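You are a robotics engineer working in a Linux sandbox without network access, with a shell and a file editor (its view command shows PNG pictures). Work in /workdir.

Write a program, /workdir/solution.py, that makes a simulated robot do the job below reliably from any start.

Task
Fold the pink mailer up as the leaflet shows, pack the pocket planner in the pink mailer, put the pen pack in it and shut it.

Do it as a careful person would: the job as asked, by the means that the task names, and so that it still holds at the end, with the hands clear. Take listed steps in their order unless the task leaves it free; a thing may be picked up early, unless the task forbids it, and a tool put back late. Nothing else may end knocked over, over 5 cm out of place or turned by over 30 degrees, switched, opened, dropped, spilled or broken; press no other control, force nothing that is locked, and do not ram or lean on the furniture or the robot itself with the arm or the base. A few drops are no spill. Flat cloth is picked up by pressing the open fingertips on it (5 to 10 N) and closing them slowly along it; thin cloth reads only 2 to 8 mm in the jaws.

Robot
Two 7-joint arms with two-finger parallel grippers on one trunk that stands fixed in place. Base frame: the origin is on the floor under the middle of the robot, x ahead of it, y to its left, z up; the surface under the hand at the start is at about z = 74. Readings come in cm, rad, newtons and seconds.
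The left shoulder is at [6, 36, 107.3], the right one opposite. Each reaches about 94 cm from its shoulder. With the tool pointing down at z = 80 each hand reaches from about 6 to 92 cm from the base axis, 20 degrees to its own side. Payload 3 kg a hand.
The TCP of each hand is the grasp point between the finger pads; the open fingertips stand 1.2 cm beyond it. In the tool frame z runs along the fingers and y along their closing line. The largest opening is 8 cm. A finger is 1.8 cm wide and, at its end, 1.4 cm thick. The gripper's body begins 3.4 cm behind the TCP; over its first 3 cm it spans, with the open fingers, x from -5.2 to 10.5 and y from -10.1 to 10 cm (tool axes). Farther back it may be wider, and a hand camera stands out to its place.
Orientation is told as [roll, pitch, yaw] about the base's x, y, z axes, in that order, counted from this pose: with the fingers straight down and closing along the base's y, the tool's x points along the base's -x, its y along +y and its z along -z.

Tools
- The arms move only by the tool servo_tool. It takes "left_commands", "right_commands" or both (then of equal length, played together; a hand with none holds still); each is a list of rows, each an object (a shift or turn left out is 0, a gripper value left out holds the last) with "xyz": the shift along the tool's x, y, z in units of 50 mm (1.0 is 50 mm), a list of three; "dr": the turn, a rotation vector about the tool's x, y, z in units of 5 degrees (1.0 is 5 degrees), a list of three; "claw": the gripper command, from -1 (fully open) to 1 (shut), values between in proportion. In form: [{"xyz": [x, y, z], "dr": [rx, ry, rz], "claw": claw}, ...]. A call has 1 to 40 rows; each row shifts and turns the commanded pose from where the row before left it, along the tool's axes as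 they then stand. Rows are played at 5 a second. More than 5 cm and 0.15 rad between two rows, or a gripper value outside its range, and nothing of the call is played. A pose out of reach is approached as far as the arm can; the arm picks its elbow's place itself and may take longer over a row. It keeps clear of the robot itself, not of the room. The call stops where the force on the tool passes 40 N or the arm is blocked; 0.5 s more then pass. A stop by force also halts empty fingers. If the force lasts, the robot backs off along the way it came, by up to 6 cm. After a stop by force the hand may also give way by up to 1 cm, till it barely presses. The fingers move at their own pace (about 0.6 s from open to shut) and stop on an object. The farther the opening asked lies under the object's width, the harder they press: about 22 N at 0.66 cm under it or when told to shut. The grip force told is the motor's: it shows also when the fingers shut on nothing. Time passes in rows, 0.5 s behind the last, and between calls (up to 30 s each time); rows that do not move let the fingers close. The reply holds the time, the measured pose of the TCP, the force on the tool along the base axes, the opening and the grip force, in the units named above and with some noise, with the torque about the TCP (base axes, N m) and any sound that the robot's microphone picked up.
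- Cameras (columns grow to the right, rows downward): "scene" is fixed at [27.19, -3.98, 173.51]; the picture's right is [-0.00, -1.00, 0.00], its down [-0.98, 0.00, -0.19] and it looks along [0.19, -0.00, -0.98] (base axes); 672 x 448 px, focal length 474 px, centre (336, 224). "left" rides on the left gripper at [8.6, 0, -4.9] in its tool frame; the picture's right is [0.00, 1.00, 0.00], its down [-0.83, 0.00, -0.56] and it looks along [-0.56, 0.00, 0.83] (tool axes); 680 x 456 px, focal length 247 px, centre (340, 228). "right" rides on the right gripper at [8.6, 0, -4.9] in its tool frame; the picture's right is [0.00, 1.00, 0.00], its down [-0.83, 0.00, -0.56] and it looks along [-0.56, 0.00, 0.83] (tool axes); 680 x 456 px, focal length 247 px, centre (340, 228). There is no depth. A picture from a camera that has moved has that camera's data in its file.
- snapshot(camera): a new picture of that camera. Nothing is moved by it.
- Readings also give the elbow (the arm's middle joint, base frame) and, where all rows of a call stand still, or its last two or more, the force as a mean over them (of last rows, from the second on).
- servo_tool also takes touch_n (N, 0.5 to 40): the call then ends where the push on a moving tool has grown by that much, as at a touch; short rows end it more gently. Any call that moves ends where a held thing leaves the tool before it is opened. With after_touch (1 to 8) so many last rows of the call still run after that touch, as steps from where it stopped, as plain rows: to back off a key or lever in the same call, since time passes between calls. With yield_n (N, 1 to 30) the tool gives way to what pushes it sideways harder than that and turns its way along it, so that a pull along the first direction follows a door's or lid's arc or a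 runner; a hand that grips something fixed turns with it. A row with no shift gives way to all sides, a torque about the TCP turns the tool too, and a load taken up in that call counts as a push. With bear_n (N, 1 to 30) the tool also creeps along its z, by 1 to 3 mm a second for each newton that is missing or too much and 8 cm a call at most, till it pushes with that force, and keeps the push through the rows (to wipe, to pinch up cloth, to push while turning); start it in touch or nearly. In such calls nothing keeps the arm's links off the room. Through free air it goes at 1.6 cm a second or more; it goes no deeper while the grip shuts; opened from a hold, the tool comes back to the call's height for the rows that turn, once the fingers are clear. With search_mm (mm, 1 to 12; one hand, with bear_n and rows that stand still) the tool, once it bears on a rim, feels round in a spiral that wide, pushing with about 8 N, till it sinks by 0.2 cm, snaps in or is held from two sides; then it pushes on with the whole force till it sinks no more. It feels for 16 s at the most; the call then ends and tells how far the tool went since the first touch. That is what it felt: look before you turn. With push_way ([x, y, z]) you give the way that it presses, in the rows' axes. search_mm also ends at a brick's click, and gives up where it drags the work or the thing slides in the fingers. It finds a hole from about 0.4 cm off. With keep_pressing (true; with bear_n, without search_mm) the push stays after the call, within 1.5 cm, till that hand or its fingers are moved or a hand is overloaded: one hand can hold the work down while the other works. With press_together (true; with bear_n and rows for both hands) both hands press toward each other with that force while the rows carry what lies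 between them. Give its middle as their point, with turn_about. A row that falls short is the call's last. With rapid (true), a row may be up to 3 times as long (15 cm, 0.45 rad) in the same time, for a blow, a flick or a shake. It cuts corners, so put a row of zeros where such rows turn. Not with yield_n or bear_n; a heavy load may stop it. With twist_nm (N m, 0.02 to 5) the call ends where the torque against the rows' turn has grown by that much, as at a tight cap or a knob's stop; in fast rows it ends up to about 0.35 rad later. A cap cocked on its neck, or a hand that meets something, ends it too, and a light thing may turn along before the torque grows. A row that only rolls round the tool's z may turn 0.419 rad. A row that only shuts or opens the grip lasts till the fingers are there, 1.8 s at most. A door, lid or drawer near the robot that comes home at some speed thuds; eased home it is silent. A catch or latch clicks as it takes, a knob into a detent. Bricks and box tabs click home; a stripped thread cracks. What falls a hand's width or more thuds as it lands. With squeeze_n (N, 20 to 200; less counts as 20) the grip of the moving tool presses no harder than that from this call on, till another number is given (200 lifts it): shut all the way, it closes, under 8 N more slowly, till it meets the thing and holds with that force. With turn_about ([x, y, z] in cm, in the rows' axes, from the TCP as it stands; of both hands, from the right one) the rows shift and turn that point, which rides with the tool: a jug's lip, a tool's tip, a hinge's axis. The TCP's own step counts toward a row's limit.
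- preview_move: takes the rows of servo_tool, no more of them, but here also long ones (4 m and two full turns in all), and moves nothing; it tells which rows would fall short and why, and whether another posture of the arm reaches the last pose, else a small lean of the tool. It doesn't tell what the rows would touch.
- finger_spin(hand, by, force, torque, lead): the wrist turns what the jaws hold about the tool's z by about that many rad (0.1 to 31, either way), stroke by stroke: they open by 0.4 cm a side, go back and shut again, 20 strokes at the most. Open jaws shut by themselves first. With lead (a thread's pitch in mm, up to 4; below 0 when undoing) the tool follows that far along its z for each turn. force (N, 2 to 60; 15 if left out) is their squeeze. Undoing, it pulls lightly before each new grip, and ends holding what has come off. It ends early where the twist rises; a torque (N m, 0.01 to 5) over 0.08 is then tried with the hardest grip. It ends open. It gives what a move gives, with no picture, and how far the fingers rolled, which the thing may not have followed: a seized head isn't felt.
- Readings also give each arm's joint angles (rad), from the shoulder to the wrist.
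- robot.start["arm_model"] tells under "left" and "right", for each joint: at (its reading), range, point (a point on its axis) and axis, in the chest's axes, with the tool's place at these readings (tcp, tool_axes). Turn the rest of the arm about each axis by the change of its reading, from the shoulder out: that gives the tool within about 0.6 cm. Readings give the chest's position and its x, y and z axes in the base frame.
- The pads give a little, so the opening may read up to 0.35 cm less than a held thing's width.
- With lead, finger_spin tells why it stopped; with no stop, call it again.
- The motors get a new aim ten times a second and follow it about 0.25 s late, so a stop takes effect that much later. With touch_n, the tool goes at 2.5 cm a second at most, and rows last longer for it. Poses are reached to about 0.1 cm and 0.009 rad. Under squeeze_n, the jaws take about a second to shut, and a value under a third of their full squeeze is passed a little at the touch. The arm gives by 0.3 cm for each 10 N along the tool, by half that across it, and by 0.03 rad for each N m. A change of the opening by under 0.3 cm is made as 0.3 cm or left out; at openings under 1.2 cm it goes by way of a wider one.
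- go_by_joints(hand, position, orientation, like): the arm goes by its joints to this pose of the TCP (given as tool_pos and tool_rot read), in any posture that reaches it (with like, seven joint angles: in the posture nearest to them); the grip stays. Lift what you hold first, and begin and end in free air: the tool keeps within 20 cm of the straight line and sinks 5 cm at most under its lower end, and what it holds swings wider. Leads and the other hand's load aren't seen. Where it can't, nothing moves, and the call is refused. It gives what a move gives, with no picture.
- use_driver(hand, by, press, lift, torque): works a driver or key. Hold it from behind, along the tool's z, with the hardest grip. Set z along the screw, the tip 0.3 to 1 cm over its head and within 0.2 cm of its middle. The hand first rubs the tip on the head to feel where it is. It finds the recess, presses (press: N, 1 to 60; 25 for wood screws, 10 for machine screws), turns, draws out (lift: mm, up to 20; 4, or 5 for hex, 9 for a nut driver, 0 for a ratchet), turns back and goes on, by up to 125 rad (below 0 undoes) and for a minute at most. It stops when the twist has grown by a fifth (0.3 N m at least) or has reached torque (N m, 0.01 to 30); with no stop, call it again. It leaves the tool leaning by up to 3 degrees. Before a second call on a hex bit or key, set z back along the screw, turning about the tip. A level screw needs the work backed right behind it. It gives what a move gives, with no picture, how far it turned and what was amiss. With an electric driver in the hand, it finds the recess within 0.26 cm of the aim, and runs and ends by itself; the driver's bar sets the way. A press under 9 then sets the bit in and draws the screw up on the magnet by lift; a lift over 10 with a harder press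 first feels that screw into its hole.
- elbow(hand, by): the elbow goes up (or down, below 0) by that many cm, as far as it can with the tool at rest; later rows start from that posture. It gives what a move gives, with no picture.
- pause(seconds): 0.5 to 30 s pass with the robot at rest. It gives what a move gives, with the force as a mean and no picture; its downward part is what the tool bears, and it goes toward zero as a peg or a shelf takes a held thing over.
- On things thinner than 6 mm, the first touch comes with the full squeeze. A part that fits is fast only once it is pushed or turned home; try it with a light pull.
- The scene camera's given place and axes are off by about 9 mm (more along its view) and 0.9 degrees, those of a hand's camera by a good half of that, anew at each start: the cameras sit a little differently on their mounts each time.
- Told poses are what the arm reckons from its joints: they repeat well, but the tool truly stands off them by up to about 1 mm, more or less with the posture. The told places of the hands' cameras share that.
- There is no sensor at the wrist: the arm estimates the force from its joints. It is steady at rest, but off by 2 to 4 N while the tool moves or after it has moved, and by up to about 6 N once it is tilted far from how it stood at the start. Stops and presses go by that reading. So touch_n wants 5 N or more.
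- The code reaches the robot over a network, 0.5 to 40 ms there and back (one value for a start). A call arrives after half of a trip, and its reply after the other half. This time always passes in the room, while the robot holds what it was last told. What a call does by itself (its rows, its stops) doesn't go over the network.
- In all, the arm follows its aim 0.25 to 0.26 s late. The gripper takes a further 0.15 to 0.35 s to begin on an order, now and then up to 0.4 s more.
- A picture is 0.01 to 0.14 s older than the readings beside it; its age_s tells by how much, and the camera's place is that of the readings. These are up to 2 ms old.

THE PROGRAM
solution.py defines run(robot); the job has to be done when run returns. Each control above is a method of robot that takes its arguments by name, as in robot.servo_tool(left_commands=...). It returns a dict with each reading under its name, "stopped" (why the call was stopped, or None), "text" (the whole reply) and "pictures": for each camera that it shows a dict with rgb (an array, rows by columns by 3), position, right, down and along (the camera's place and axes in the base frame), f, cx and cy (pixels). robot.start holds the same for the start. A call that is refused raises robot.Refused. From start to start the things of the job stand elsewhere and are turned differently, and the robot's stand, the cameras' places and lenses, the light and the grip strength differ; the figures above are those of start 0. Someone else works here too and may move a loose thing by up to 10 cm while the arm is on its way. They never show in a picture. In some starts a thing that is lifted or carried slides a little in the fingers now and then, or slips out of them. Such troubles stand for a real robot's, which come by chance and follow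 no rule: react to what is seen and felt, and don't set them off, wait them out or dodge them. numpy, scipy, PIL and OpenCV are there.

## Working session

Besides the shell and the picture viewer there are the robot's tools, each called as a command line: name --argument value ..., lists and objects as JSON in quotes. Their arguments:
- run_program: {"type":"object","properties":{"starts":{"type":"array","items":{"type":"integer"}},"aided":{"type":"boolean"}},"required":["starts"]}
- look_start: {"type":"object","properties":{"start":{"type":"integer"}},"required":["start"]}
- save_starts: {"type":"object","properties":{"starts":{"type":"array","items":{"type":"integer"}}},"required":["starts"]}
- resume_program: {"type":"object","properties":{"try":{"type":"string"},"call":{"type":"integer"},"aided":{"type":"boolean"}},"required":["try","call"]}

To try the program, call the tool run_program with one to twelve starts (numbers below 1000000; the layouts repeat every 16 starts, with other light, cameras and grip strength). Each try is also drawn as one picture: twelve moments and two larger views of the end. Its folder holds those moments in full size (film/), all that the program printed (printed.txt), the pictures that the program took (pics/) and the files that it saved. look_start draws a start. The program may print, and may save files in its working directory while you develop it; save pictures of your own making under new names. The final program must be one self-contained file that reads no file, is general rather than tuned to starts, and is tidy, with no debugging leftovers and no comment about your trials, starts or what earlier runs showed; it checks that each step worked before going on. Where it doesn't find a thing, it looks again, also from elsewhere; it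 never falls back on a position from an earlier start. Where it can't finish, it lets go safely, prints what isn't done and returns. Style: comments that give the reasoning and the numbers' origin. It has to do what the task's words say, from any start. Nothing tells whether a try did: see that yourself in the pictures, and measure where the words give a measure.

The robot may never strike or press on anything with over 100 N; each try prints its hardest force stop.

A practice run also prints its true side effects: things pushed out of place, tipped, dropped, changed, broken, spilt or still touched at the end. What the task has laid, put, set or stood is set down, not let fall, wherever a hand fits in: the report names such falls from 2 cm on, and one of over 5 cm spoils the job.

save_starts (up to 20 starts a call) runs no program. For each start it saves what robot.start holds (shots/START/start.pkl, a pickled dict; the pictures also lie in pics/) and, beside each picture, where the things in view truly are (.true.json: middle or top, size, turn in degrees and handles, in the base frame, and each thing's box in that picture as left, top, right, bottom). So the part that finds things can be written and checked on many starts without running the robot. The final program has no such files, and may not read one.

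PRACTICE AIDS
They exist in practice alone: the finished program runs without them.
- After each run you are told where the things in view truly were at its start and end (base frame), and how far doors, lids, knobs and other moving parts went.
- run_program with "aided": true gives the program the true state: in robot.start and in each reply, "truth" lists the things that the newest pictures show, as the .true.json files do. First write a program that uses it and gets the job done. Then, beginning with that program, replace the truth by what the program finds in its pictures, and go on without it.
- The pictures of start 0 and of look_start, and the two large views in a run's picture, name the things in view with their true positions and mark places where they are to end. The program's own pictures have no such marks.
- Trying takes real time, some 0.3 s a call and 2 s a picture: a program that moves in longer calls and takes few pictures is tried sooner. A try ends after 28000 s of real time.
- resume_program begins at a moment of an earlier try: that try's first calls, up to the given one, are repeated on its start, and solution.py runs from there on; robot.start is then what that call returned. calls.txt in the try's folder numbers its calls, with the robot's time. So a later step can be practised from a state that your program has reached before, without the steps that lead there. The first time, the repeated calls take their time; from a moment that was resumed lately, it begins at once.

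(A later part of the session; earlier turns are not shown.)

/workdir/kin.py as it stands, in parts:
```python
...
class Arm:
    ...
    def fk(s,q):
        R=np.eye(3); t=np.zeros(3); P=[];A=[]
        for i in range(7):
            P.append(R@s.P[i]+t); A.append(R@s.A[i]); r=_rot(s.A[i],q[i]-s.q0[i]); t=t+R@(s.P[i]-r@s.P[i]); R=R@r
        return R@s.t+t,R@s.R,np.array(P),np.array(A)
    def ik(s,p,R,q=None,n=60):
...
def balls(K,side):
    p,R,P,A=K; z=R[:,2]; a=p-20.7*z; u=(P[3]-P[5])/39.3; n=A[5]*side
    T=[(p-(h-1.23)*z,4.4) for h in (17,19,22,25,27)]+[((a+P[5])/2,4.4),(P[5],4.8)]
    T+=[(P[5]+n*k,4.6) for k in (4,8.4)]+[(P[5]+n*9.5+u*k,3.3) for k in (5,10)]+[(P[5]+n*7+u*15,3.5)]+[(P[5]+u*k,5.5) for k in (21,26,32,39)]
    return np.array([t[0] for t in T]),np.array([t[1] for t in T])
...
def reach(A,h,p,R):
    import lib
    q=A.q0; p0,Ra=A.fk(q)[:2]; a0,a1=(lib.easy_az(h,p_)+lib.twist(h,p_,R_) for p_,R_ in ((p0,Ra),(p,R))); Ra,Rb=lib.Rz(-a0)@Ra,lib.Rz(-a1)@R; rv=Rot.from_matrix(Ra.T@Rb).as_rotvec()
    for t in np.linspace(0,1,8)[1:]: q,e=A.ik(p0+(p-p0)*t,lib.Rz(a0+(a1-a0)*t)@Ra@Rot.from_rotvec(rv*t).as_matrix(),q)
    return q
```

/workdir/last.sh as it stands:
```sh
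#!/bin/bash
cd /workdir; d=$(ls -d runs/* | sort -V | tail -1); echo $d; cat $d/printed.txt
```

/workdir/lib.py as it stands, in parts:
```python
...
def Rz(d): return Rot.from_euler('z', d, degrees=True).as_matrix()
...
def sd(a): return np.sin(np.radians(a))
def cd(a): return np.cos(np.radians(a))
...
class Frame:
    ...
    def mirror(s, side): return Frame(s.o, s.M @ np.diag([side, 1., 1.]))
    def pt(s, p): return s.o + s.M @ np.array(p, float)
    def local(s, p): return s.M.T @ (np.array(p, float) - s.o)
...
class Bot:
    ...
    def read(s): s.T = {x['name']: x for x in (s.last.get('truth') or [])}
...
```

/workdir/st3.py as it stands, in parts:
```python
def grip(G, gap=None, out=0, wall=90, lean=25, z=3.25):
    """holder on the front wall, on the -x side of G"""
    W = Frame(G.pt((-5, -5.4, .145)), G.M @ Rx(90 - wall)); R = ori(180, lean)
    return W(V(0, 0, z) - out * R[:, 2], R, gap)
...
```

View /workdir/start0/pics/000_scene.png

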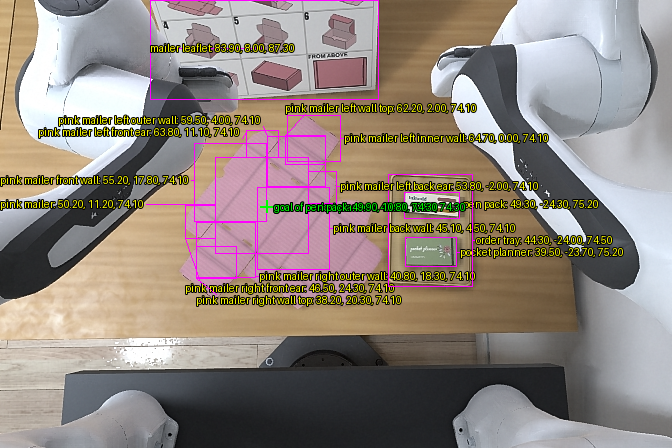

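```bash
cd /workdir; cat mysim.py kin.py g4.py t6.py; ./last.sh
```

```text
"""Own rough stand-in (floating hands, hinged blank) for planning; calibrated from practice runs."""
import numpy as np, mujoco, cv2
from scipy.spatial.transform import Rotation as Rot
from scipy.spatial import ConvexHull
import kin
R0 = np.diag([-1., 1., -1.]); T = .29
def mir(p): return [(-x, y) for x, y in p]
def sym(p): return p + mir(p)[::-1]
ear = lambda s: [(8.48, s*5.65), (13.02, s*5.65), (13.42, s*6.05), (13.42, s*9.37), (11.02, s*10.8), (8.48, s*10.97)]
PAN = {'floor': (None, (0, 0), None, sym([(8.82, -5.4), (8.82, 5.4)]), 0),
  'front wall': ('floor', (0, -5.4), (-1, 0), sym([(8.48, -5.4), (8.48, -11.15)]), 17),
  'back wall': ('floor', (0, 5.4), (1, 0), sym([(8.48, 5.4), (8.48, 11.3)]), 17),
  'lid': ('back wall', (0, 11.3), (1, 0), sym([(7.67, 11.3), (7.67, 21.78)]), 15.3),
  'tuck flap': ('lid', (0, 21.78), (1, 0), sym([(7.25, 21.78), (7.25, 24.9), (7, 26), (6.2, 26.8), (5.1, 27.08)]), 14.5)}
for s, n in ((1, 'right'), (-1, 'left')):
    m = (lambda p: p) if s > 0 else mir
    PAN[n + ' front ear'] = ('front wall', (s*8.48, -8.4), (0, -s), m(ear(-1)), 5.4)
    PAN[n + ' back ear'] = ('back wall', (s*8.48, 8.4), (0, -s), m(ear(1)), 5.4)
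    PAN[n + ' outer wall'] = ('floor', (s*8.82, 0), (0, -s), m([(8.82, -5.49), (14.72, -5.49), (14.72, 5.49), (8.82, 5.49)]), 10.8)
    PAN[n + ' wall top'] = (n + ' outer wall', (s*14.72, 0), (0, -s), m([(14.72, -5.03), (15.39, -5.03), (15.39, 5.03), (14.72, 5.03)]), 10)
    PAN[n + ' inner wall'] = (n + ' wall top', (s*15.39, 0), (0, -s), m([(15.39, -5.03), (21.07, -4.77), (21.07, 4.77), (15.39, 5.03)]), 10)
    PAN[n + ' lid wing'] = ('lid', (s*7.67, 16.4), (0, -s), m([(7.67, 11.6), (8.8, 11.87), (9.7, 12.41), (10.6, 13.32), (12.68, 15.95), (12.68, 19.4), (7.67, 21.13)]), 9.6)
def box(x0, x1, y0, y1, h0, h1): return [(x, y, 1.23 - h) for x in (x0, x1) for y in (y0, y1) for h in (h0, h1)]
def cyl(r, h0, h1): return [(r*np.cos(a), r*np.sin(a), 1.23 - h) for a in np.arange(12)*np.pi/6 for h in (h0, h1)]
cube = (np.array([(x, y, z) for x in (-1.4, 1.4) for y in (-1.4, 1.4) for z in (-1.4, 1.4)]) @ Rot.from_euler('y', -34, degrees=True).as_matrix().T + (9.4, 0, -6.1)).tolist()
HAND = {'body': box(-1.9, 1.9, -9.3, 9.3, 4.6, 4.7) + box(-2.1, 2.1, -10.2, 10.2, 5.6, 11) + box(-3.15, 3.15, -3, 3, 12.5, 13.8), 'box': box(-5.2, -2, -1.8, 1.8, 5.7, 9.4), 'cam': cube,
        'rod': box(8, 8.8, -.5, .5, 7.8, 8.6) + box(2.5, 3.3, -.5, .5, 10.8, 11.6), 'wrist': cyl(4.6, 13.8, 30)}
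FING = {'tip': box(-.9, .9, 0, 1.4, 0, 1.9), 'mid': box(-.9, .9, .3, 1.4, 1.6, 1.9) + box(-1.05, 1.05, 1.2, 2.65, 3.15, 5)}
def s_(v): return ' '.join('%.6f' % x for x in np.ravel(v))
class Refused(Exception): pass
class Sim:
    Refused = Refused
    def __init__(s, c=(54, 8), yaw=0, ang={}, mu=.35, muf=1., k=.2, items=None, latch=True, hands={}):
        s.mesh = {}; assets = []; s.k = k; s.latch = latch
        def geom(name, v, extra):
            v = np.array(v, float); s.mesh[name] = v
            assets.append(f'<mesh name="{name}" vertex="{s_(v/100)}"/>')
            return f'<geom name="{name}" type="mesh" mesh="{name}" {extra}/>'
        def body(n):
            par, pv, ax, poly, L = PAN[n]
            v = [(x - pv[0], y - pv[1], z) for x, y in poly for z in (-T/2, T/2)]
            if par is None: x = f'<body name="{n}" gravcomp=".9" pos="{c[0]/100} {c[1]/100} {.74 + T/200}" euler="0 0 {yaw}"><freejoint name="floor"/>'
            else:
                pp = PAN[par][1]; kk = k*L/17
                lim = '-30 100' if 'top' in n or 'inner' in n else '-150 178'
                x = f'<body name="{n}" gravcomp=".9" pos="{(pv[0]-pp[0])/100} {(pv[1]-pp[1])/100} 0"><joint name="{n}" axis="{ax[0]} {ax[1]} 0" stiffness="{kk}" damping="{kk*.08}" armature="1e-4" range="{lim}"/>'
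            return x + geom(n, v, f'density="1700" friction="{mu}"') + ''.join(body(q) for q in PAN if PAN[q][0] == n) + '</body>'
        x = body('floor'); act = ''
        for h in ('left', 'right'):
            x += f'<body name="{h}" gravcomp="1"><inertial pos="0 0 0" mass="2" diaginertia=".02 .02 .02"/>' + ''.join(f'<joint name="{h}{i}" type="slide" axis="{s_(np.eye(3)[i])}" stiffness="{(4500,4500,2600)[i]}" damping="250"/>' for i in range(3))
            x += f'<joint name="{h}b" type="ball" stiffness="33" damping="2"/>' + ''.join(geom(f'{h}:{n}', v, 'friction=".5"') for n, v in HAND.items())
            for sg in (1, -1):
                x += f'<body name="{h}f{sg}" gravcomp="1"><inertial pos="0 0 0" mass=".1" diaginertia="1e-4 1e-4 1e-4"/><joint name="{h}f{sg}" type="slide" axis="0 {sg} 0" range="0 .04" damping="150" armature=".5"/>'
                x += ''.join(geom(f'{h}:{n}{sg}', np.array(v)*(1, sg, 1), f'friction="{muf} .01" condim="4"') for n, v in FING.items()) + '</body>'
                act += f'<position name="{h}f{sg}" joint="{h}f{sg}" kp="6600" forcerange="-22 22"/>'
            x += '</body>'
        s.items = items or {}
        for n, (p, sz, yw, ms) in s.items.items():
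            x += f'<body name="{n}" pos="{s_(np.array(p)/100)}" euler="0 0 {yw}"><freejoint name="{n}"/>' + geom(n, [(a*sz[0]/2, b*sz[1]/2, d*sz[2]/2) for a in (-1, 1) for b in (-1, 1) for d in (-1, 1)], f'mass="{ms}" friction="{mu}"') + '</body>'
        eq = ''.join(f'<joint joint1="{h}f1" joint2="{h}f-1" solref=".005 1"/>' for h in ('left', 'right'))
        eq += ''.join(f'<connect name="{n}" body1="{n} inner wall" body2="floor" anchor="{sg*.059} 0 0" active="false" solref=".01 1"/>' for sg, n in ((1, 'right'), (-1, 'left')))
        ex = ''.join(f'<exclude body1="{h}f1" body2="{h}f-1"/>' for h in ('left', 'right')) + ''.join(f'<exclude body1="{n} inner wall" body2="{n} outer wall"/>' for n in ('left', 'right'))
        xml = f'''<mujoco><option timestep=".002" integrator="implicitfast" cone="elliptic" impratio="10" noslip_iterations="3"><flag multiccd="enable"/></option><default><geom solref=".005 1" solimp=".97 .995 .001"/></default><asset>{"".join(assets)}</asset>
        <worldbody><geom name="table" type="plane" size="2 2 .1" pos="0 0 .74" friction="{mu}"/>{x}</worldbody><actuator>{act}</actuator><equality>{eq}</equality><contact>{ex}</contact></mujoco>'''
        s.m = m = mujoco.MjModel.from_xml_string(xml); s.d = d = mujoco.MjData(m)
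        for sg, n in ((1, 'right'), (-1, 'left')): m.eq_data[m.equality(n).id, 3:6] = (sg*.0815, 0, 0)
        s.J = [n for n in PAN if n != 'floor']; s.qa = np.array([m.joint(n).qposadr[0] for n in s.J]); s.soft = np.ones(len(s.J))
        for n, a in ang.items():
            a, r = a if isinstance(a, tuple) else (a, a)
            i = m.joint(n).qposadr[0]; d.qpos[i] = np.radians(a); m.qpos_spring[i] = np.radians(r)
        s.cmd = {'left': (np.array([55., 30, 105]), R0), 'right': (np.array([55., -25, 105]), R0)}; s.gap = {'left': 8., 'right': 8.}
        s.log = []; s.touch = {}; s.fmax = 0; s.arm = {h: kin.Arm(h) for h in s.cmd}; s.q = {h: s.arm[h].q0 for h in s.cmd}; s.warn = {}
        for h in s.cmd: s.place(h, *s.cmd[h], 8)
        for h, (p, R, g) in hands.items(): s.place(h, p, R, g); s.gap[h] = 0 if g < .5 else g; s.aim(h, p, R); s.q[h] = kin.reach(s.arm[h], h, p, R)
        s.run(20); s.start = s.reply()
    def place(s, h, p, R, gap):
        s.cmd[h] = (p, R); s.gap[h] = gap; s.aim(h, p, R); i = s.m.joint(h + '0').qposadr[0]
        s.d.qpos[i:i+7] = s.m.qpos_spring[i:i+7]; s.d.qpos[i+7:i+9] = gap/200; mujoco.mj_forward(s.m, s.d)
    def aim(s, h, p, R):
        i = s.m.joint(h + '0').qposadr[0]; s.m.qpos_spring[i:i+3] = p/100; s.m.qpos_spring[i+3:i+7] = Rot.from_matrix(R).as_quat(scalar_first=True)
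        for sg in (1, -1): s.d.actuator(f'{h}f{sg}').ctrl = (s.gap[h] - (.7 if s.gap[h] < .05 else 0))/200
    def run(s, n):
        m, d = s.m, s.d
        for _ in range(n):
            mujoco.mj_step(m, d, 10)
            q = np.degrees(d.qpos[s.qa]); r = np.degrees(m.qpos_spring[s.qa]); e = np.maximum(15, 8 + .43*abs(q))
            s.soft += np.where(abs(q - r) > .97*e*s.soft, (.82 - s.soft)*.02/5, 0); e *= s.soft
            m.qpos_spring[s.qa] = np.radians(np.clip(r, q - e, q + e))
            if s.latch:
                for sg, nm in ((1, 'right'), (-1, 'left')):
                    b = d.body(nm + ' inner wall'); f = d.body('floor')
                    p = f.xmat.reshape(3, 3).T @ (b.xpos + b.xmat.reshape(3, 3) @ (sg*.059, 0, 0) - f.xpos)*100
                    if abs(p[0] - sg*8.15) < .25 and abs(p[2]) < .3 and not d.eq_active[m.equality(nm).id]: d.eq_active[m.equality(nm).id] = 1; print('CLICK', nm)
            if round(d.time/.02) % 5 == 0:
                f6 = np.zeros(6)
                for i in range(d.ncon):
                    g = sorted(m.geom(x).name for x in d.contact[i].geom)
                    if ':' in g[0] + g[1] and 'tip' not in g[0] + g[1] or (':' in g[0] and ':' in g[1]):
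                        mujoco.mj_contactForce(m, d, i, f6); k = g[0] + '|' + g[1]; s.touch[k] = max(s.touch.get(k, 0), round(float(f6[0]), 1))
    def ghost(s):
        K = {}
        def worst(k, v): s.warn[k] = min(s.warn.get(k, 99), round(float(v), 1))
        for h in s.cmd:
            s.q[h], e = s.arm[h].ik(*s.cmd[h], s.q[h]); K[h] = s.arm[h].fk(s.q[h])
            if e > .003: worst(h + ' unreached', -e*30)
            m = np.minimum(s.q[h] - s.arm[h].lim[:, 0], s.arm[h].lim[:, 1] - s.q[h])
            if m.min() < .1: worst('%s j%d' % (h, m.argmin() + 1), m.min())
        a, hh, t = kin.clearance(K['left'], K['right'])
        if a < 2.5: worst('arms', a)
        if hh < 2: worst('hands', hh)
        if t < 2: worst('arm-table', t)
    def force(s, h):
        i = s.m.joint(h + '0').qposadr[0]; j = s.m.joint(h + '0').dofadr[0]
        return (s.d.qpos[i:i+3] - s.m.qpos_spring[i:i+3])*(4500, 4500, 2600) + 250*s.d.qvel[j:j+3]
    def pose(s, h): b = s.d.body(h); return b.xpos*100, b.xmat.reshape(3, 3).copy()
    def reply(s, stopped=None):
        d = s.d; r = {'stopped': stopped, 'text': '', 'time_s': d.time, 'pictures': {}}
        for h in s.cmd:
            p, R = s.pose(h)
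            r.update({h + '_tool_pos': list(p), h + '_tool_rot': list(Rot.from_matrix(R @ R0).as_euler('xyz')), h + '_wrist_force': list(s.force(h)), h + '_mean force': list(s.force(h)), h + '_finger_gap': float(d.joint(h + 'f1').qpos[0] + d.joint(h + 'f-1').qpos[0])*100, h + '_grip_force': abs(float(d.actuator(h + 'f1').force[0]))})
        t = [{'name': 'pink mailer ' + n, 'now': float(np.degrees(d.qpos[a]))} for n, a in zip(s.J, s.qa)]
        for n in ['floor'] + list(s.items):
            p, R = s.pose(n); t.append({'name': 'pink mailer' if n == 'floor' else n, 'centre': list(p), 'yaw': float(np.degrees(np.arctan2(R[1, 0], R[0, 0]))), 'tilt': round(float(np.degrees(np.arccos(min(1, R[2, 2])))))})
        r['truth'] = t
        if s.touch: r['text'] = 'touch ' + str(s.touch).replace(':', ' ').replace("'", ''); s.touch = {}
        if s.warn: r['text'] += ' WARN ' + str(s.warn).replace(':', '').replace("'", ''); s.warn = {}
        s.log.append(d.qpos.copy())
        return r
    def servo_tool(s, left_commands=None, right_commands=None, touch_n=None, **kw):
        C = {h: c for h, c in (('left', left_commands), ('right', right_commands)) if c}; f0 = {h: s.force(h) for h in C}
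        for i in range(len(next(iter(C.values())))):
            st = {h: s.cmd[h] for h in C}
            n = 10 if touch_n is None else max(10, int(max(np.linalg.norm(C[h][i].get('xyz', [0]))*5 for h in C)/2.5*50))
            for j in range(1, n + 1):
                for h in C:
                    row = C[h][i]; p, R = st[h]
                    if 'claw' in row: s.gap[h] = (1 - row['claw'])*4
                    s.cmd[h] = (p + R @ np.array(row.get('xyz', [0, 0, 0]))*5*j/n, R @ Rot.from_rotvec(np.radians(row.get('dr', [0, 0, 0]))*5*j/n).as_matrix()); s.aim(h, *s.cmd[h])
                s.run(1)
                for h in s.cmd:
                    f = np.linalg.norm(s.force(h))
                    if f > 40 or (touch_n and h in C and np.linalg.norm(s.force(h) - f0[h]) > touch_n):
                        for g in (C if f <= 40 else [h]): s.cmd[g] = s.pose(g); s.aim(g, *s.cmd[g])
                        s.run(25); return s.reply('%s force in row %d (%s)' % ('limit' if f > 40 else 'touch', i + 1, h))
            s.ghost()
        s.run(25); return s.reply()
    def pause(s, seconds): s.run(int(seconds*50)); return s.reply()
    def snapshot(s, camera): return {'pictures': {camera: {}}, 'truth': s.reply()['truth']}
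    def save(s): return dict(q=s.d.qpos.copy(), r=s.m.qpos_spring.copy(), eq=s.d.eq_active.copy(), cmd=dict(s.cmd), gap=dict(s.gap), soft=s.soft.copy(), jq=dict(s.q))
    def load(s, z):
        s.d.qpos[:] = z['q']; s.m.qpos_spring[:] = z['r']; s.d.eq_active[:] = z['eq']; s.cmd = dict(z['cmd']); s.gap = dict(z['gap']); s.soft = z['soft'].copy(); s.q = dict(z['jq'])
        for h in s.cmd: s.aim(h, *s.cmd[h])
        s.run(5); s.start = s.reply()
    def draw(s, q=None, az=-60, el=25, sc=9, size=(400, 300), look=(0, 2, 8), frame=None):
        d = mujoco.MjData(s.m); d.qpos[:] = s.d.qpos if q is None else q; mujoco.mj_kinematics(s.m, d)
        f = d.body('floor'); F = f.xmat.reshape(3, 3); Y = Rot.from_euler('z', np.arctan2(F[1, 0], F[0, 0])).as_matrix(); o = f.xpos*100*(1, 1, 0) + (0, 0, 74) + Y @ look
        a, e = np.radians([az, el]); w = Y @ (np.cos(a)*np.cos(e), np.sin(a)*np.cos(e), np.sin(e)); u = Y @ (-np.sin(a), np.cos(a), 0); M = np.array([u, -np.cross(w, u), w])
        im = np.full((size[1], size[0], 3), 235, np.uint8); zb = np.full(size[::-1], -1e9); X, Yy = np.meshgrid(np.arange(size[0]), np.arange(size[1]))
        for n, v in s.mesh.items():
            b = d.body(s.m.geom(n).bodyid[0]); P = (v @ b.xmat.reshape(3, 3).T + b.xpos*100 - o) @ M.T*sc + (size[0]/2, size[1]/2, 0)
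            col = np.array((230, 170, 120) if n.startswith('left:') else (130, 210, 130) if n.startswith('right:') else (60, 200, 220) if n in s.items else (170 + 5*(len(n) % 7), 120 + 9*(len(n) % 7), 245))*(.55 if 'tip' in n else 1)
            hull = ConvexHull(P)
            for tri, eq in zip(hull.simplices, hull.equations):
                if eq[2] < .02: continue
                mk = np.zeros(zb.shape, np.uint8); cv2.fillConvexPoly(mk, np.round(P[tri, :2]*8).astype(np.int32), 1, shift=3); ii = np.nonzero(mk)
                z = np.clip(-(eq[0]*X[ii] + eq[1]*Yy[ii] + eq[3])/eq[2], P[tri, 2].min(), P[tri, 2].max()); k = z > zb[ii]; ii = (ii[0][k], ii[1][k]); zb[ii] = z[k]
                im[ii] = col*(.5 + .5*abs(eq[:3] @ (.4, -.5, .77)))
        ed = (abs(np.diff(zb, axis=0, prepend=zb[:1])) > 8) | (abs(np.diff(zb, axis=1, prepend=zb[:, :1])) > 8); im[ed] = im[ed]//2
        return im
    def sheet(s, idx, name='v/a.png', views=((-60, 25),), cols=4, **kw):
        ims = [cv2.putText(s.draw(s.log[i], az, el, **kw), str(i), (5, 15), 0, .5, (0, 0, 0)) for i in idx for az, el in views]
        ims += [ims[0]*0]*(-len(ims) % cols)
        cv2.imwrite(name, np.vstack([np.hstack(ims[i:i+cols]) for i in range(0, len(ims), cols)]))
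import numpy as np, pickle
from scipy.spatial.transform import Rotation as Rot
_M = pickle.load(open('/workdir/shots/1/start.pkl','rb'))['arm_model']
def _rot(a,t):
    K=np.array([[0,-a[2],a[1]],[a[2],0,-a[0]],[-a[1],a[0],0]]); return np.eye(3)+np.sin(t)*K+(1-np.cos(t))*K@K
class Arm:
    def __init__(s,h):
        m=_M[h]; s.q0=np.array(m['at']); s.lim=np.array(m["range"]); s.lim[3,0]=.55; s.P=np.array(m['point'])+(0,0,107.3); s.A=np.array(m['axis']); s.A/=np.linalg.norm(s.A,axis=1)[:,None]
        s.t=np.array(m['tcp'])+(0,0,107.3); s.R=np.array(m['tool_axes']).T; u,_,v=np.linalg.svd(s.R); s.R=u@v
    def fk(s,q):
        R=np.eye(3); t=np.zeros(3); P=[];A=[]
        for i in range(7):
            P.append(R@s.P[i]+t); A.append(R@s.A[i]); r=_rot(s.A[i],q[i]-s.q0[i]); t=t+R@(s.P[i]-r@s.P[i]); R=R@r
        return R@s.t+t,R@s.R,np.array(P),np.array(A)
    def ik(s,p,R,q=None,n=60):
        q=(s.q0 if q is None else q).copy()
        for _ in range(n):
            t,Rc,P,A=s.fk(q); e=np.r_[(p-t)/30,Rot.from_matrix(R@Rc.T).as_rotvec()]
            if np.abs(e).max()<2e-4: break
            J=np.vstack([np.cross(A,t-P).T/30,A.T]); free=np.ones(7)
            for k in range(3):
                Jf=J*free; dq=Jf.T@np.linalg.solve(Jf@Jf.T+1e-4*np.eye(6),e); bad=((q>=s.lim[:,1]-1e-6)&(dq>0))|((q<=s.lim[:,0]+1e-6)&(dq<0))
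                if not bad.any(): break
                free[bad]=0
            q=np.clip(q+dq*min(1,.25/max(1e-9,np.abs(dq).max())),*s.lim.T)
        return q,np.abs(e).max()
from scipy.spatial.distance import cdist
def balls(K,side):
    p,R,P,A=K; z=R[:,2]; a=p-20.7*z; u=(P[3]-P[5])/39.3; n=A[5]*side
    T=[(p-(h-1.23)*z,4.4) for h in (17,19,22,25,27)]+[((a+P[5])/2,4.4),(P[5],4.8)]
    T+=[(P[5]+n*k,4.6) for k in (4,8.4)]+[(P[5]+n*9.5+u*k,3.3) for k in (5,10)]+[(P[5]+n*7+u*15,3.5)]+[(P[5]+u*k,5.5) for k in (21,26,32,39)]
    return np.array([t[0] for t in T]),np.array([t[1] for t in T])
def _grid(x,y,h): return [(a,b,1.23-c) for a in x for b in y for c in h]
HP=np.array(_grid((-2,2),np.linspace(-10,10,11),(5,8,11))+_grid((-5.2,),(-1.8,1.8),(5.7,7.5,9.4))+_grid((8,10.8),(-1.4,1.4),(5.9,8.7))+_grid((4,6),(0,),(9,11))+_grid((-1,1),(-3,0,3),(0,2.5))+_grid((-3.2,3.2),(-3.2,3.2),(13,)))
def clearance(KL,KR):
    (cl,rl),(cr,rr)=balls(KL,-1),balls(KR,1); hl,hr=HP@KL[1].T+KL[0],HP@KR[1].T+KR[0]
    return min((cdist(cl,cr)-rl[:,None]-rr).min(),(cdist(hl,cr)-rr).min(),(cdist(hr,cl)-rl).min()),cdist(hl,hr).min(),min((cl[:,2]-rl).min(),(cr[:,2]-rr).min())-74
R0 = np.diag([-1., 1., -1.])
class Ghost:
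    """kinematics only"""
    def __init__(s,c=(52,22),yaw=180,ang={}):
        s.arm={h:Arm(h) for h in ('left','right')}; s.q={h:a.q0 for h,a in s.arm.items()}; s.cmd={h:a.fk(a.q0)[:2] for h,a in s.arm.items()}
        s.truth=[{'name':'pink mailer','centre':[*c,74.1],'yaw':yaw,'tilt':0}]+[{'name':'pink mailer '+k,'now':v} for k,v in ang.items()]; s.w={}; s.start=s.reply()
    def reply(s):
        r={'stopped':None,'text':'','truth':s.truth,'pictures':{'left':0,'right':0}}
        for h,(p,R) in s.cmd.items(): r.update({h+'_tool_pos':list(p),h+'_tool_rot':list(Rot.from_matrix(R@R0).as_euler('xyz')),h+'_wrist_force':[0,0,0],h+'_finger_gap':.3,h+'_grip_force':20})
        return r
    def worst(s,k,v): s.w[k]=min(s.w.get(k,99),round(float(v),1))
    def servo_tool(s,left_commands=None,right_commands=None,**kw):
        C={h:c for h,c in (('left',left_commands),('right',right_commands)) if c}; n=len(next(iter(C.values())))
        for i in range(n):
            for h in C:
                p,R=s.cmd[h]; row=C[h][i]; s.cmd[h]=(p+R@np.array(row.get('xyz',[0,0,0]))*5,R@Rot.from_rotvec(np.radians(row.get('dr',[0,0,0]))*5).as_matrix())
            if i%2 and i<n-1: continue
            K={}
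            for h in s.cmd:
                s.q[h],e=s.arm[h].ik(*s.cmd[h],s.q[h],20); K[h]=s.arm[h].fk(s.q[h])
                if e>.003: s.worst(h[0]+'!',-e*30)
                m=np.minimum(s.q[h]-s.arm[h].lim[:,0],s.arm[h].lim[:,1]-s.q[h])
                if m.min()<.25: s.worst(h[0]+str(m.argmin()+1),m.min())
            a,hh,t=clearance(K['left'],K['right']); s.worst('a',a); s.worst('h',hh)
            if t<3: s.worst('t',t)
        return s.reply()
    def pause(s,seconds): return s.reply()
    def snapshot(s,camera): return s.reply()
    def take(s): w,s.w=s.w,{}; return ' '.join('%s%s'%(k,':%g'%v) for k,v in w.items())

def reach(A,h,p,R):
    import lib
    q=A.q0; p0,Ra=A.fk(q)[:2]; a0,a1=(lib.easy_az(h,p_)+lib.twist(h,p_,R_) for p_,R_ in ((p0,Ra),(p,R))); Ra,Rb=lib.Rz(-a0)@Ra,lib.Rz(-a1)@R; rv=Rot.from_matrix(Ra.T@Rb).as_rotvec()
    for t in np.linspace(0,1,8)[1:]: q,e=A.ik(p0+(p-p0)*t,lib.Rz(a0+(a1-a0)*t)@Ra@Rot.from_rotvec(rv*t).as_matrix(),q)
    return q
import kin
exec(open('solution.py').read())
g=kin.Ghost((55,15),90)
F=Frame((55,15,74),Rz(90))
p,R,_=swing(F.mirror(-1),0,90); g.cmd['left']=(p,R); g.q['left']=kin.reach(g.arm['left'],'left',p,R); g.start=g.reply()
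Bot.say=lambda s,t='': print(t,g.take())
run(g)
import mysim
exec(open('solution.py').read())
S=mysim.Sim(c=(53.5,22.2),yaw=175,ang={'front wall':69}); run(S)
runs/053_start1
handed #4 L[17.7 -4.8 14.6] F[-0 0 -2] g2.48 R[-5.1 -5.3 3.3] F[0 0 4] g0.27 M[-0.1 0.2 0.2] 0 t0 F=90 B=70
fork #5 L[12.2 6.5 2.9] F[1 1 -0] g3.97 R[-5.0 -5.3 3.3] F[1 0 4] g0.27 M[-0.1 0.2 0.2] 0 t0 F=90 B=70
be1 #6 L[7.0 2.7 3.0] F[2 1 1] g4.01 R[-5.3 -5.4 3.3] F[-2 -1 2] g0.29 M[-0.4 0.2 0.1] 1 t0 F=89 B=82 rb=92
be1 back #7 L[13.8 2.5 9.2] F[0 0 -2] g3.97 R[-5.1 -5.3 3.3] F[0 0 3] g0.27 M[-0.1 0.2 0.1] 0 t0 F=90 B=78 rb=44
be2 #9 L[10.2 3.7 2.3] F[-0 2 -0] g7.96 R[-5.1 -5.3 3.3] F[0 0 3] g0.27 M[-0.1 0.2 0.1] 1 t0 F=90 B=74 rb=156
be back #11 L[15.8 3.2 9.5] F[-2 1 -3] g7.98 R[-5.1 -5.3 3.3] F[1 -0 2] g0.27 M[-0.1 0.2 0.1] 0 t0 F=89 B=63 rb=78
fe #13 L[10.2 -3.0 2.4] F[-0 -1 -1] g7.96 R[-5.1 -5.3 3.2] F[-1 1 3] g0.27 M[-0.2 0.2 0.1] 0 t0 F=89 B=64 rf=163 rb=78
fe back #15 L[15.8 -2.5 9.4] F[0 1 -0] g7.98 R[-5.1 -5.3 3.2] F[-0 0 3] g0.27 M[-0.1 0.2 0.2] 0 t0 F=90 B=64 rf=94 rb=78
handed #19 L[5.0 -5.4 3.2] F[0 1 -1] g0.27 R[-17.6 -4.9 14.8] F[0 -0 -1] g2.48 M[-0.1 0.1 0.2] 0 t0 F=89 B=64 rf=94 rb=78
fork #20 L[5.0 -5.4 3.2] F[-1 -0 0] g0.27 R[-12.2 6.5 3.0] F[-1 -1 -2] g3.99 M[-0.0 0.1 0.2] 0 t0 F=89 B=65 rf=94 rb=78
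  NOTE 21 the left forearm leant on something, up to 12 N
be1 #21 L[5.1 -5.4 3.2] F[1 -1 -1] g0.27 R[-7.1 2.6 3.0] F[-3 -1 1] g4.01 M[-0.0 0.1 0.2] 0 t0 F=89 B=83 L=4 rf=94 lb=104 rb=78
  NOTE 22 the left forearm leant on something, up to 9 N
be1 back #22 L[5.0 -5.4 3.2] F[1 -1 -1] g0.27 R[-13.8 2.6 9.3] F[-0 -0 -2] g3.99 M[-0.0 0.1 0.2] 0 t0 F=89 B=83 rf=94 lb=51 rb=78
  NOTE 23 the left forearm leant on something, up to 9 N
  NOTE 24 the left forearm leant on something, up to 9 N
be2 #24 L[5.0 -5.4 3.2] F[0 1 -1] g0.27 R[-10.2 3.7 2.4] F[-0 0 1] g7.98 M[-0.0 0.2 0.2] 0 t0 F=89 B=74 rf=94 lb=157 rb=78
be back #26 L[5.0 -5.4 3.2] F[0 -1 1] g0.27 R[-15.9 3.2 9.4] F[1 1 0] g7.98 M[-0.0 0.1 0.2] 0 t0 F=90 B=62 rf=94 lb=78 rb=78
fe #28 L[5.1 -5.4 3.2] F[0 -0 -0] g0.27 R[-10.2 -2.9 2.4] F[-0 2 0] g7.98 M[-0.0 0.1 0.2] 0 t0 F=90 B=65 lf=161 rf=94 lb=78 rb=78
fe back #30 L[5.1 -5.4 3.2] F[0 -0 -0] g0.27 R[-15.9 -2.5 9.4] F[-0 0 -1] g7.98 M[-0.0 0.1 0.2] 0 t0 F=90 B=65 lf=93 rf=94 lb=78 rb=78
handed #34 L[17.5 -5.0 14.7] F[-2 -1 -2] g2.48 R[-5.1 -5.4 3.2] F[1 -0 -1] g0.27 M[-0.1 0.1 0.2] 0 t0 F=89 B=65 lf=93 rf=94 lb=78
nudged #36 L[6.1 3.2 18.8] F[3 5 1] g0.00 R[-5.4 -5.6 3.2] F[-4 -4 -0] g0.34 M[0.1 -0.4 0.3] -4 t1 F=88 B=90 L=12 T=7 lf=93 rf=94 lb=78 lW=-18
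eased #37 L[6.0 12.1 18.8] F[-1 0 -2] g0.00 R[-5.1 -5.4 3.2] F[0 -1 0] g0.27 M[-0.1 0.1 0.2] 0 t0 F=89 B=79 lf=93 rf=94 lb=78 lW=-5
rolled #40 L[23.9 0.4 11.0] F[-2 2 -2] g0.00 R[-5.9 -5.4 5.1] F[0 -0 -1] g0.27 M[-0.3 0.1 2.5] 1 t13 F=84 B=77 lf=93 rf=94 lb=78 lO=10 lW=-5
under #41 L[20.6 0.4 3.8] F[1 1 -2] g0.00 R[-6.0 -5.4 5.1] F[0 -1 -1] g0.27 M[-0.4 0.1 2.5] 1 t13 F=84 B=77 lf=93 rf=94 lb=78 rb=78 lO=10
raised #42 L[10.4 -0.0 10.3] F[2 0 0] g0.00 R[-5.1 -5.4 3.3] F[-0 -0 0] g0.27 M[-0.0 0.2 0.2] 1 t0 F=89 B=76 lf=93 rf=94 lb=78 rb=88 rO=84 rT=6 rI=5
level #43 L[8.9 -0.0 6.5] F[-0 -0 2] g7.10 R[-5.1 -5.4 3.2] F[-0 -0 -2] g0.27 M[-0.1 0.2 0.2] 1 t0 F=89 B=76 lf=93 rf=94 lb=78 rb=99 rO=90 rT=68 rI=22
30 #44 L[7.6 0.0 4.2] F[-1 0 3] g6.13 R[-5.1 -5.4 3.2] F[-0 0 -1] g0.27 M[-0.1 0.2 0.2] 1 t0 F=89 B=76 lf=93 rf=94 lb=78 rb=94 rO=89 rT=63 rI=61
60 #45 L[7.9 -0.1 3.1] F[-3 -1 4] g3.63 R[-5.0 -5.3 3.2] F[2 -0 -1] g0.27 M[-0.0 0.1 0.1] 0 t0 F=89 B=76 lf=93 rf=94 lb=78 rb=89 rO=88 rT=57 rI=92
near #46 L[8.2 0.0 2.8] F[-6 -2 0] g1.68 R[-4.9 -5.3 3.3] F[4 1 1] g0.27 M[0.1 0.2 0.2] 0 t0 F=89 B=77 lf=93 rf=91 lb=78 rb=89 rO=90 rT=53 rI=114
  NOTE 47 STOP stopped in row 5 (left hand): the held thing left the tool; the commanded pose is now the measured o
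pinch #47 L[8.3 -0.1 2.5] F[-1 -1 1] g1.20 R[-5.0 -5.3 3.2] F[1 -1 -1] g0.27 M[0.1 0.1 0.2] 0 t0 F=89 B=78 lf=93 rf=90 lb=78 rb=90 rO=90 rT=52 rI=122
FAIL #47 L[8.3 -0.1 2.5] F[-1 -1 1] g1.20 R[-5.0 -5.3 3.2] F[1 -1 -1] g0.27 M[0.1 0.1 0.2] 0 t0 F=89 B=78 lf=93 rf=90 lb=78 rb=90 rO=90 rT=52 rI=122
[[-0.703, 0.73, 0.852, 2.265, -1.045, 0.607, -2.189], [-1.862, -1.035, 2.368, 1.614, 1.456, 0.901, -1.78]]
```

```bash
cd /workdir; ls runs/053_start1 runs/053_start1/film; tail -30 runs/053_start1/calls.txt | cut -c1-200; cat > t8.py <<'E'
import kin, numpy as np
exec(open('lib.py').read()); exec(open('st3.py').read())
F=Frame((55,15,74),Rz(90))
A=kin.Arm('left')
p,R,_=grip(F.mirror(-1),0)
q,e=A.ik(p,R,np.array([-0.703, 0.73, 0.852, 2.265, -1.045, 0.607, -2.189]))
print(q,e); K=A.fk(q); print(K[2]); c,r=kin.balls(K,-1)
for a,b in zip(c,r): print(a,F.local(a),b)
E
python3 t8.py
```

```text
runs/053_start1:
calls.txt
film
film.png
printed.txt
solution.py

runs/053_start1/film:
00_94s.png
01_106s.png
02_113s.png
03_131s.png
04_139s.png
05_160s.png
06_172s.png
07_197s.png
08_209s.png
09_233s.png
10_246s.png
11_268s.png
66 188.0 s servo_tool
67 189.7 s servo_tool
68 191.5 s servo_tool
69 194.8 s servo_tool
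70 197.1 s servo_tool
71 199.8 s servo_tool
72 204.5 s servo_tool
73 209.1 s pause
74 212.9 s servo_tool
75 214.7 s servo_tool
76 220.2 s servo_tool
77 224.7 s pause
78 228.4 s servo_tool
79 232.9 s servo_tool
80 234.4 s servo_tool
81 235.7 s servo_tool
82 237.4 s servo_tool
83 239.9 s servo_tool
84 242.2 s servo_tool
85 245.8 s servo_tool
86 246.9 s servo_tool
87 249.8 s servo_tool
88 250.7 s servo_tool
89 253.4 s servo_tool
90 257.0 s servo_tool
91 260.2 s servo_tool
92 263.0 s servo_tool
93 264.4 s servo_tool
94 265.9 s servo_tool
95 267.7 s servo_tool
[-0.71  0.85  0.84  2.17 -0.42  0.39 -1.24] 5.5719128616439045e-05
[[  6.    36.   107.3 ]
 [  6.    36.   107.3 ]
 [ 23.94  51.43 128.25]
 [ 30.71  49.16 124.12]
 [ 52.07  31.88  96.06]
 [ 52.07  31.88  96.06]
 [ 60.4   24.74  87.58]]
[60.4  27.19 92.8 ] [12.19 -5.4  18.8 ] 4.4
[60.4  28.03 94.62] [13.03 -5.4  20.62] 4.4
[60.4  29.3  97.33] [14.3  -5.4  23.33] 4.4
[ 60.4   30.57 100.05] [15.57 -5.4  26.05] 4.4
[ 60.4   31.41 101.87] [16.41 -5.4  27.87] 4.4
[56.24 30.57 96.66] [15.57 -1.24 22.66] 4.4
[52.07 31.88 96.06] [16.88  2.93 22.06] 4.8
[50.77 28.45 97.65] [13.45  4.23 23.65] 4.6
[49.33 24.68 99.41] [ 9.68  5.67 25.41] 4.6
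[ 46.25  25.94 103.42] [10.94  8.75 29.42] 3.3
[ 43.53  28.14 106.99] [13.14 11.47 32.99] 3.3
[ 41.63  32.48 109.56] [17.48 13.37 35.56] 3.5
[ 40.66  41.11 111.05] [26.11 14.34 37.05] 5.5
[ 37.94  43.31 114.62] [28.31 17.06 40.62] 5.5
[ 34.68  45.95 118.91] [30.95 20.32 44.91] 5.5
[ 30.87  49.03 123.91] [34.03 24.13 49.91] 5.5
```

```bash
cd /workdir; cat >> kin.py <<'E'

def family(A,p,R,q,n=14,d=.12):
    """postures for one pose, along the self-motion"""
    out=[]
    for sg in (-1,1):
        r=q.copy(); prev=None; L=[]
        for i in range(n):
            t,Rc,P,Ax=A.fk(r); J=np.vstack([np.cross(Ax,t-P).T/30,Ax.T]); v=np.linalg.svd(J)[2][-1]
            v=v*np.sign(v@prev if prev is not None else sg*v[0]); prev=v
            r,e=A.ik(p,R,np.clip(r+d*v*2,*A.lim.T))
            if e>.003: break
            L.append(r.copy())
        out+= L[::-1]+[q] if sg<0 else L
    return out
def lidpts(F,B,L=0,T=0):
    import lib
    d=lambda a: np.array([0,lib.cd(a),lib.sd(a)]); h=np.array([0,5.4,.15])+5.9*d(B); t=h+10.48*d(B+L); P=[]
    for x in np.linspace(-1,1,7):
        P+=[t+(7.25*x,0,0)+s*d(B+L+T) for s in (0,2,4)]+[t+(6*x,0,0)+5.3*d(B+L+T)]+[h+(12.68*x,0,0)+s*d(B+L) for s in (4.6,8.1)]
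    return np.array([F.pt(p) for p in P])
E
cat > t8.py <<'E'
import kin, numpy as np
from scipy.spatial.distance import cdist
exec(open('lib.py').read()); exec(open('st3.py').read())
for yaw,y in ((90,15),(-90,15)):
  F=Frame((55,y,74),Rz(yaw))
  for h,s in (('left',-1),('right',1)):
    if yaw<0: s=-s
    A=kin.Arm(h); p,R,_=grip(F.mirror(s),0)
    q=kin.reach(A,h,p,R); print(yaw,h,q)
    P=np.vstack([kin.lidpts(F,B) for B in (60,70,80,90)])
    for r in kin.family(A,p,R,q,8):
        K=A.fk(r); c,rr=kin.balls(K,-1 if h=='left' else 1)
        print('  ',r,K[2][3],'%.1f'%(cdist(c,P)-rr[:,None]).min())
E
python3 t8.py
```

```text
90 left [-0.27  0.61  0.48  2.17  0.44  0.39 -1.85]
   [-0.91  1.08  1.01  2.12 -0.9   0.54 -0.93] [ 29.95  55.18 118.49] 2.1
   [-0.84  0.98  0.95  2.14 -0.74  0.47 -1.03] [ 30.34  53.07 120.82] 1.5
   [-0.77  0.9   0.89  2.16 -0.57  0.42 -1.14] [ 30.59  50.96 122.74] 1.0
   [-0.7   0.84  0.83  2.17 -0.4   0.38 -1.25] [ 30.72  48.89 124.31] 0.5
   [-0.63  0.78  0.78  2.18 -0.23  0.36 -1.38] [ 30.77  46.87 125.61] 0.2
   [-0.55  0.73  0.72  2.19 -0.05  0.35 -1.5 ] [ 30.74  44.86 126.7 ] 0.5
   [-0.47  0.69  0.65  2.19  0.12  0.35 -1.62] [ 30.65  42.85 127.6 ] 1.1
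   [-0.37  0.65  0.58  2.18  0.28  0.37 -1.74] [ 30.5   40.8  128.35] 1.1
   [-0.27  0.61  0.48  2.17  0.44  0.39 -1.85] [ 30.3   38.71 128.95] 1.3
   [-0.15  0.59  0.38  2.16  0.58  0.42 -1.94] [ 30.03  36.59 129.41] 1.6
   [-0.02  0.57  0.25  2.14  0.71  0.46 -2.02] [ 29.71  34.47 129.71] 1.5
   [ 0.11  0.55  0.12  2.13  0.82  0.51 -2.09] [ 29.34  32.35 129.86] 1.5
   [ 0.26  0.55 -0.02  2.12  0.92  0.56 -2.15] [ 28.91  30.23 129.85] 1.4
   [ 0.4   0.56 -0.17  2.11  1.02  0.61 -2.2 ] [ 28.43  28.08 129.68] 1.5
   [ 0.54  0.59 -0.32  2.1   1.11  0.68 -2.25] [ 27.89  25.87 129.32] 1.6
   [ 0.68  0.62 -0.47  2.09  1.19  0.75 -2.28] [ 27.27  23.55 128.73] 1.6
   [ 0.82  0.67 -0.62  2.08  1.28  0.83 -2.31] [ 26.55  21.09 127.84] 1.7
90 right [ 0.22  0.9   0.48  1.72  0.03  0.36 -1.1 ]
   [-0.31  1.46  1.18  1.62 -1.29  0.77 -0.4 ] [ 38.57 -38.42 107.73] 4.7
   [-0.26  1.35  1.08  1.64 -1.15  0.67 -0.44] [ 38.49 -37.12 110.47] 4.6
   [-0.2   1.25  0.98  1.65 -0.99  0.59 -0.5 ] [ 38.17 -35.62 112.9 ] 4.5
   [-0.14  1.16  0.89  1.67 -0.83  0.51 -0.57] [ 37.68 -33.99 115.  ] 4.4
   [-0.07  1.09  0.8   1.69 -0.67  0.45 -0.66] [ 37.04 -32.33 116.78] 4.3
   [-0.    1.03  0.72  1.7  -0.5   0.41 -0.76] [ 36.3  -30.67 118.26] 3.5
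   [ 0.07  0.98  0.64  1.71 -0.32  0.38 -0.87] [ 35.49 -29.03 119.48] 2.6
   [ 0.14  0.93  0.56  1.72 -0.15  0.37 -0.98] [ 34.62 -27.41 120.49] 1.8
   [ 0.22  0.9   0.48  1.72  0.03  0.36 -1.1 ] [ 33.69 -25.8  121.3 ] 1.2
   [ 0.31  0.87  0.4   1.72  0.2   0.37 -1.21] [ 32.69 -24.17 121.94] 0.7
   [ 0.4   0.84  0.3   1.71  0.37  0.39 -1.32] [ 31.62 -22.52 122.42] 0.3
   [ 0.5   0.83  0.2   1.7   0.53  0.42 -1.42] [ 30.48 -20.85 122.73] 0.3
   [ 0.6   0.82  0.08  1.68  0.68  0.46 -1.51] [ 29.25 -19.15 122.86] 0.5
   [ 0.71  0.82 -0.04  1.67  0.82  0.51 -1.58] [ 27.95 -17.44 122.8 ] 0.9
   [ 0.83  0.83 -0.18  1.65  0.95  0.57 -1.64] [ 26.58 -15.73 122.54] 1.2
   [ 0.94  0.86 -0.32  1.64  1.08  0.63 -1.7 ] [ 25.13 -14.01 122.04] 1.1
   [ 1.06  0.9  -0.47  1.63  1.2   0.71 -1.74] [ 23.62 -12.31 121.27] 1.1
-90 left [-0.14  0.41  0.44  2.47  0.96  0.31 -2.23]
   [-0.79  0.67  0.86  2.54 -0.36  0.16 -1.26] [ 27.21  48.51 128.76] 7.4
   [-0.74  0.63  0.85  2.55 -0.17  0.15 -1.4 ] [ 27.18  47.03 129.58] 7.4
   [-0.69  0.6   0.84  2.55  0.02  0.14 -1.54] [ 27.13  45.58 130.29] 7.4
   [-0.64  0.57  0.82  2.54  0.2   0.15 -1.68] [ 27.04  44.11 130.93] 7.4
   [-0.57  0.54  0.79  2.53  0.38  0.16 -1.81] [ 26.91  42.54 131.52] 7.4
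   [-0.49  0.5   0.74  2.52  0.55  0.19 -1.94] [ 26.73  40.84 132.07] 7.4
   [-0.4   0.47  0.67  2.5   0.71  0.22 -2.06] [ 26.47  38.99 132.58] 7.4
   [-0.27  0.44  0.57  2.48  0.85  0.26 -2.15] [ 26.12  37.07 133.  ] 7.4
   [-0.14  0.41  0.44  2.47  0.96  0.31 -2.23] [ 25.71  35.15 133.33] 7.4
   [ 0.01  0.39  0.3   2.46  1.05  0.35 -2.29] [ 25.26  33.31 133.54] 7.4
   [ 0.17  0.38  0.15  2.45  1.12  0.4  -2.33] [ 24.78  31.55 133.64] 7.4
   [ 0.33  0.38 -0.01  2.44  1.19  0.45 -2.37] [ 24.28  29.83 133.65] 7.4
   [ 0.49  0.38 -0.17  2.43  1.24  0.5  -2.39] [ 23.74  28.11 133.56] 7.4
   [ 0.65  0.4  -0.33  2.43  1.3   0.56 -2.42] [ 23.14  26.31 133.36] 7.4
   [ 0.81  0.43 -0.48  2.42  1.35  0.62 -2.44] [ 22.45  24.36 133.  ] 7.4
   [ 0.96  0.47 -0.64  2.42  1.4   0.68 -2.45] [ 21.64  22.2  132.43] 7.3
   [ 1.11  0.53 -0.78  2.41  1.46  0.77 -2.47] [ 20.66  19.74 131.53] 7.2
-90 right [ 0.28  0.73  0.5   2.08  0.16  0.14 -1.11]
   [-0.25  1.12  0.96  1.97 -1.21  0.44 -0.17] [ 37.25 -36.96 116.74] 7.4
   [-0.17  1.03  0.87  1.98 -1.06  0.35 -0.24] [ 36.48 -34.94 118.99] 7.4
   [-0.1   0.96  0.79  2.   -0.9   0.27 -0.33] [ 35.6  -33.05 120.78] 7.4
   [-0.03  0.9   0.72  2.03 -0.73  0.22 -0.44] [ 34.7  -31.36 122.18] 7.4
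   [ 0.04  0.85  0.67  2.05 -0.56  0.18 -0.56] [ 33.81 -29.88 123.29] 7.4
   [ 0.1   0.81  0.62  2.06 -0.38  0.16 -0.7 ] [ 32.95 -28.54 124.17] 7.4
   [ 0.16  0.78  0.58  2.07 -0.2   0.14 -0.83] [ 32.11 -27.31 124.9 ] 7.4
   [ 0.21  0.75  0.54  2.08 -0.02  0.14 -0.97] [ 31.26 -26.13 125.5 ] 7.4
   [ 0.28  0.73  0.5   2.08  0.16  0.14 -1.11] [ 30.37 -24.95 126.02] 7.4
   [ 0.35  0.71  0.46  2.07  0.34  0.15 -1.24] [ 29.43 -23.73 126.46] 7.4
   [ 0.42  0.69  0.39  2.05  0.51  0.17 -1.37] [ 28.38 -22.44 126.84] 7.4
   [ 0.52  0.67  0.31  2.03  0.68  0.21 -1.48] [ 27.21 -21.07 127.14] 7.4
   [ 0.62  0.66  0.21  2.01  0.83  0.25 -1.58] [ 25.91 -19.62 127.36] 7.4
   [ 0.74  0.65  0.09  2.    0.96  0.3  -1.67] [ 24.47 -18.12 127.45] 7.4
   [ 0.87  0.65 -0.04  1.98  1.08  0.36 -1.73] [ 22.91 -16.59 127.4 ] 7.4
   [ 1.    0.66 -0.19  1.97  1.19  0.42 -1.79] [ 21.25 -15.04 127.17] 7.4
   [ 1.14  0.69 -0.34  1.96  1.29  0.5  -1.82] [ 19.47 -13.47 126.73] 7.4
```

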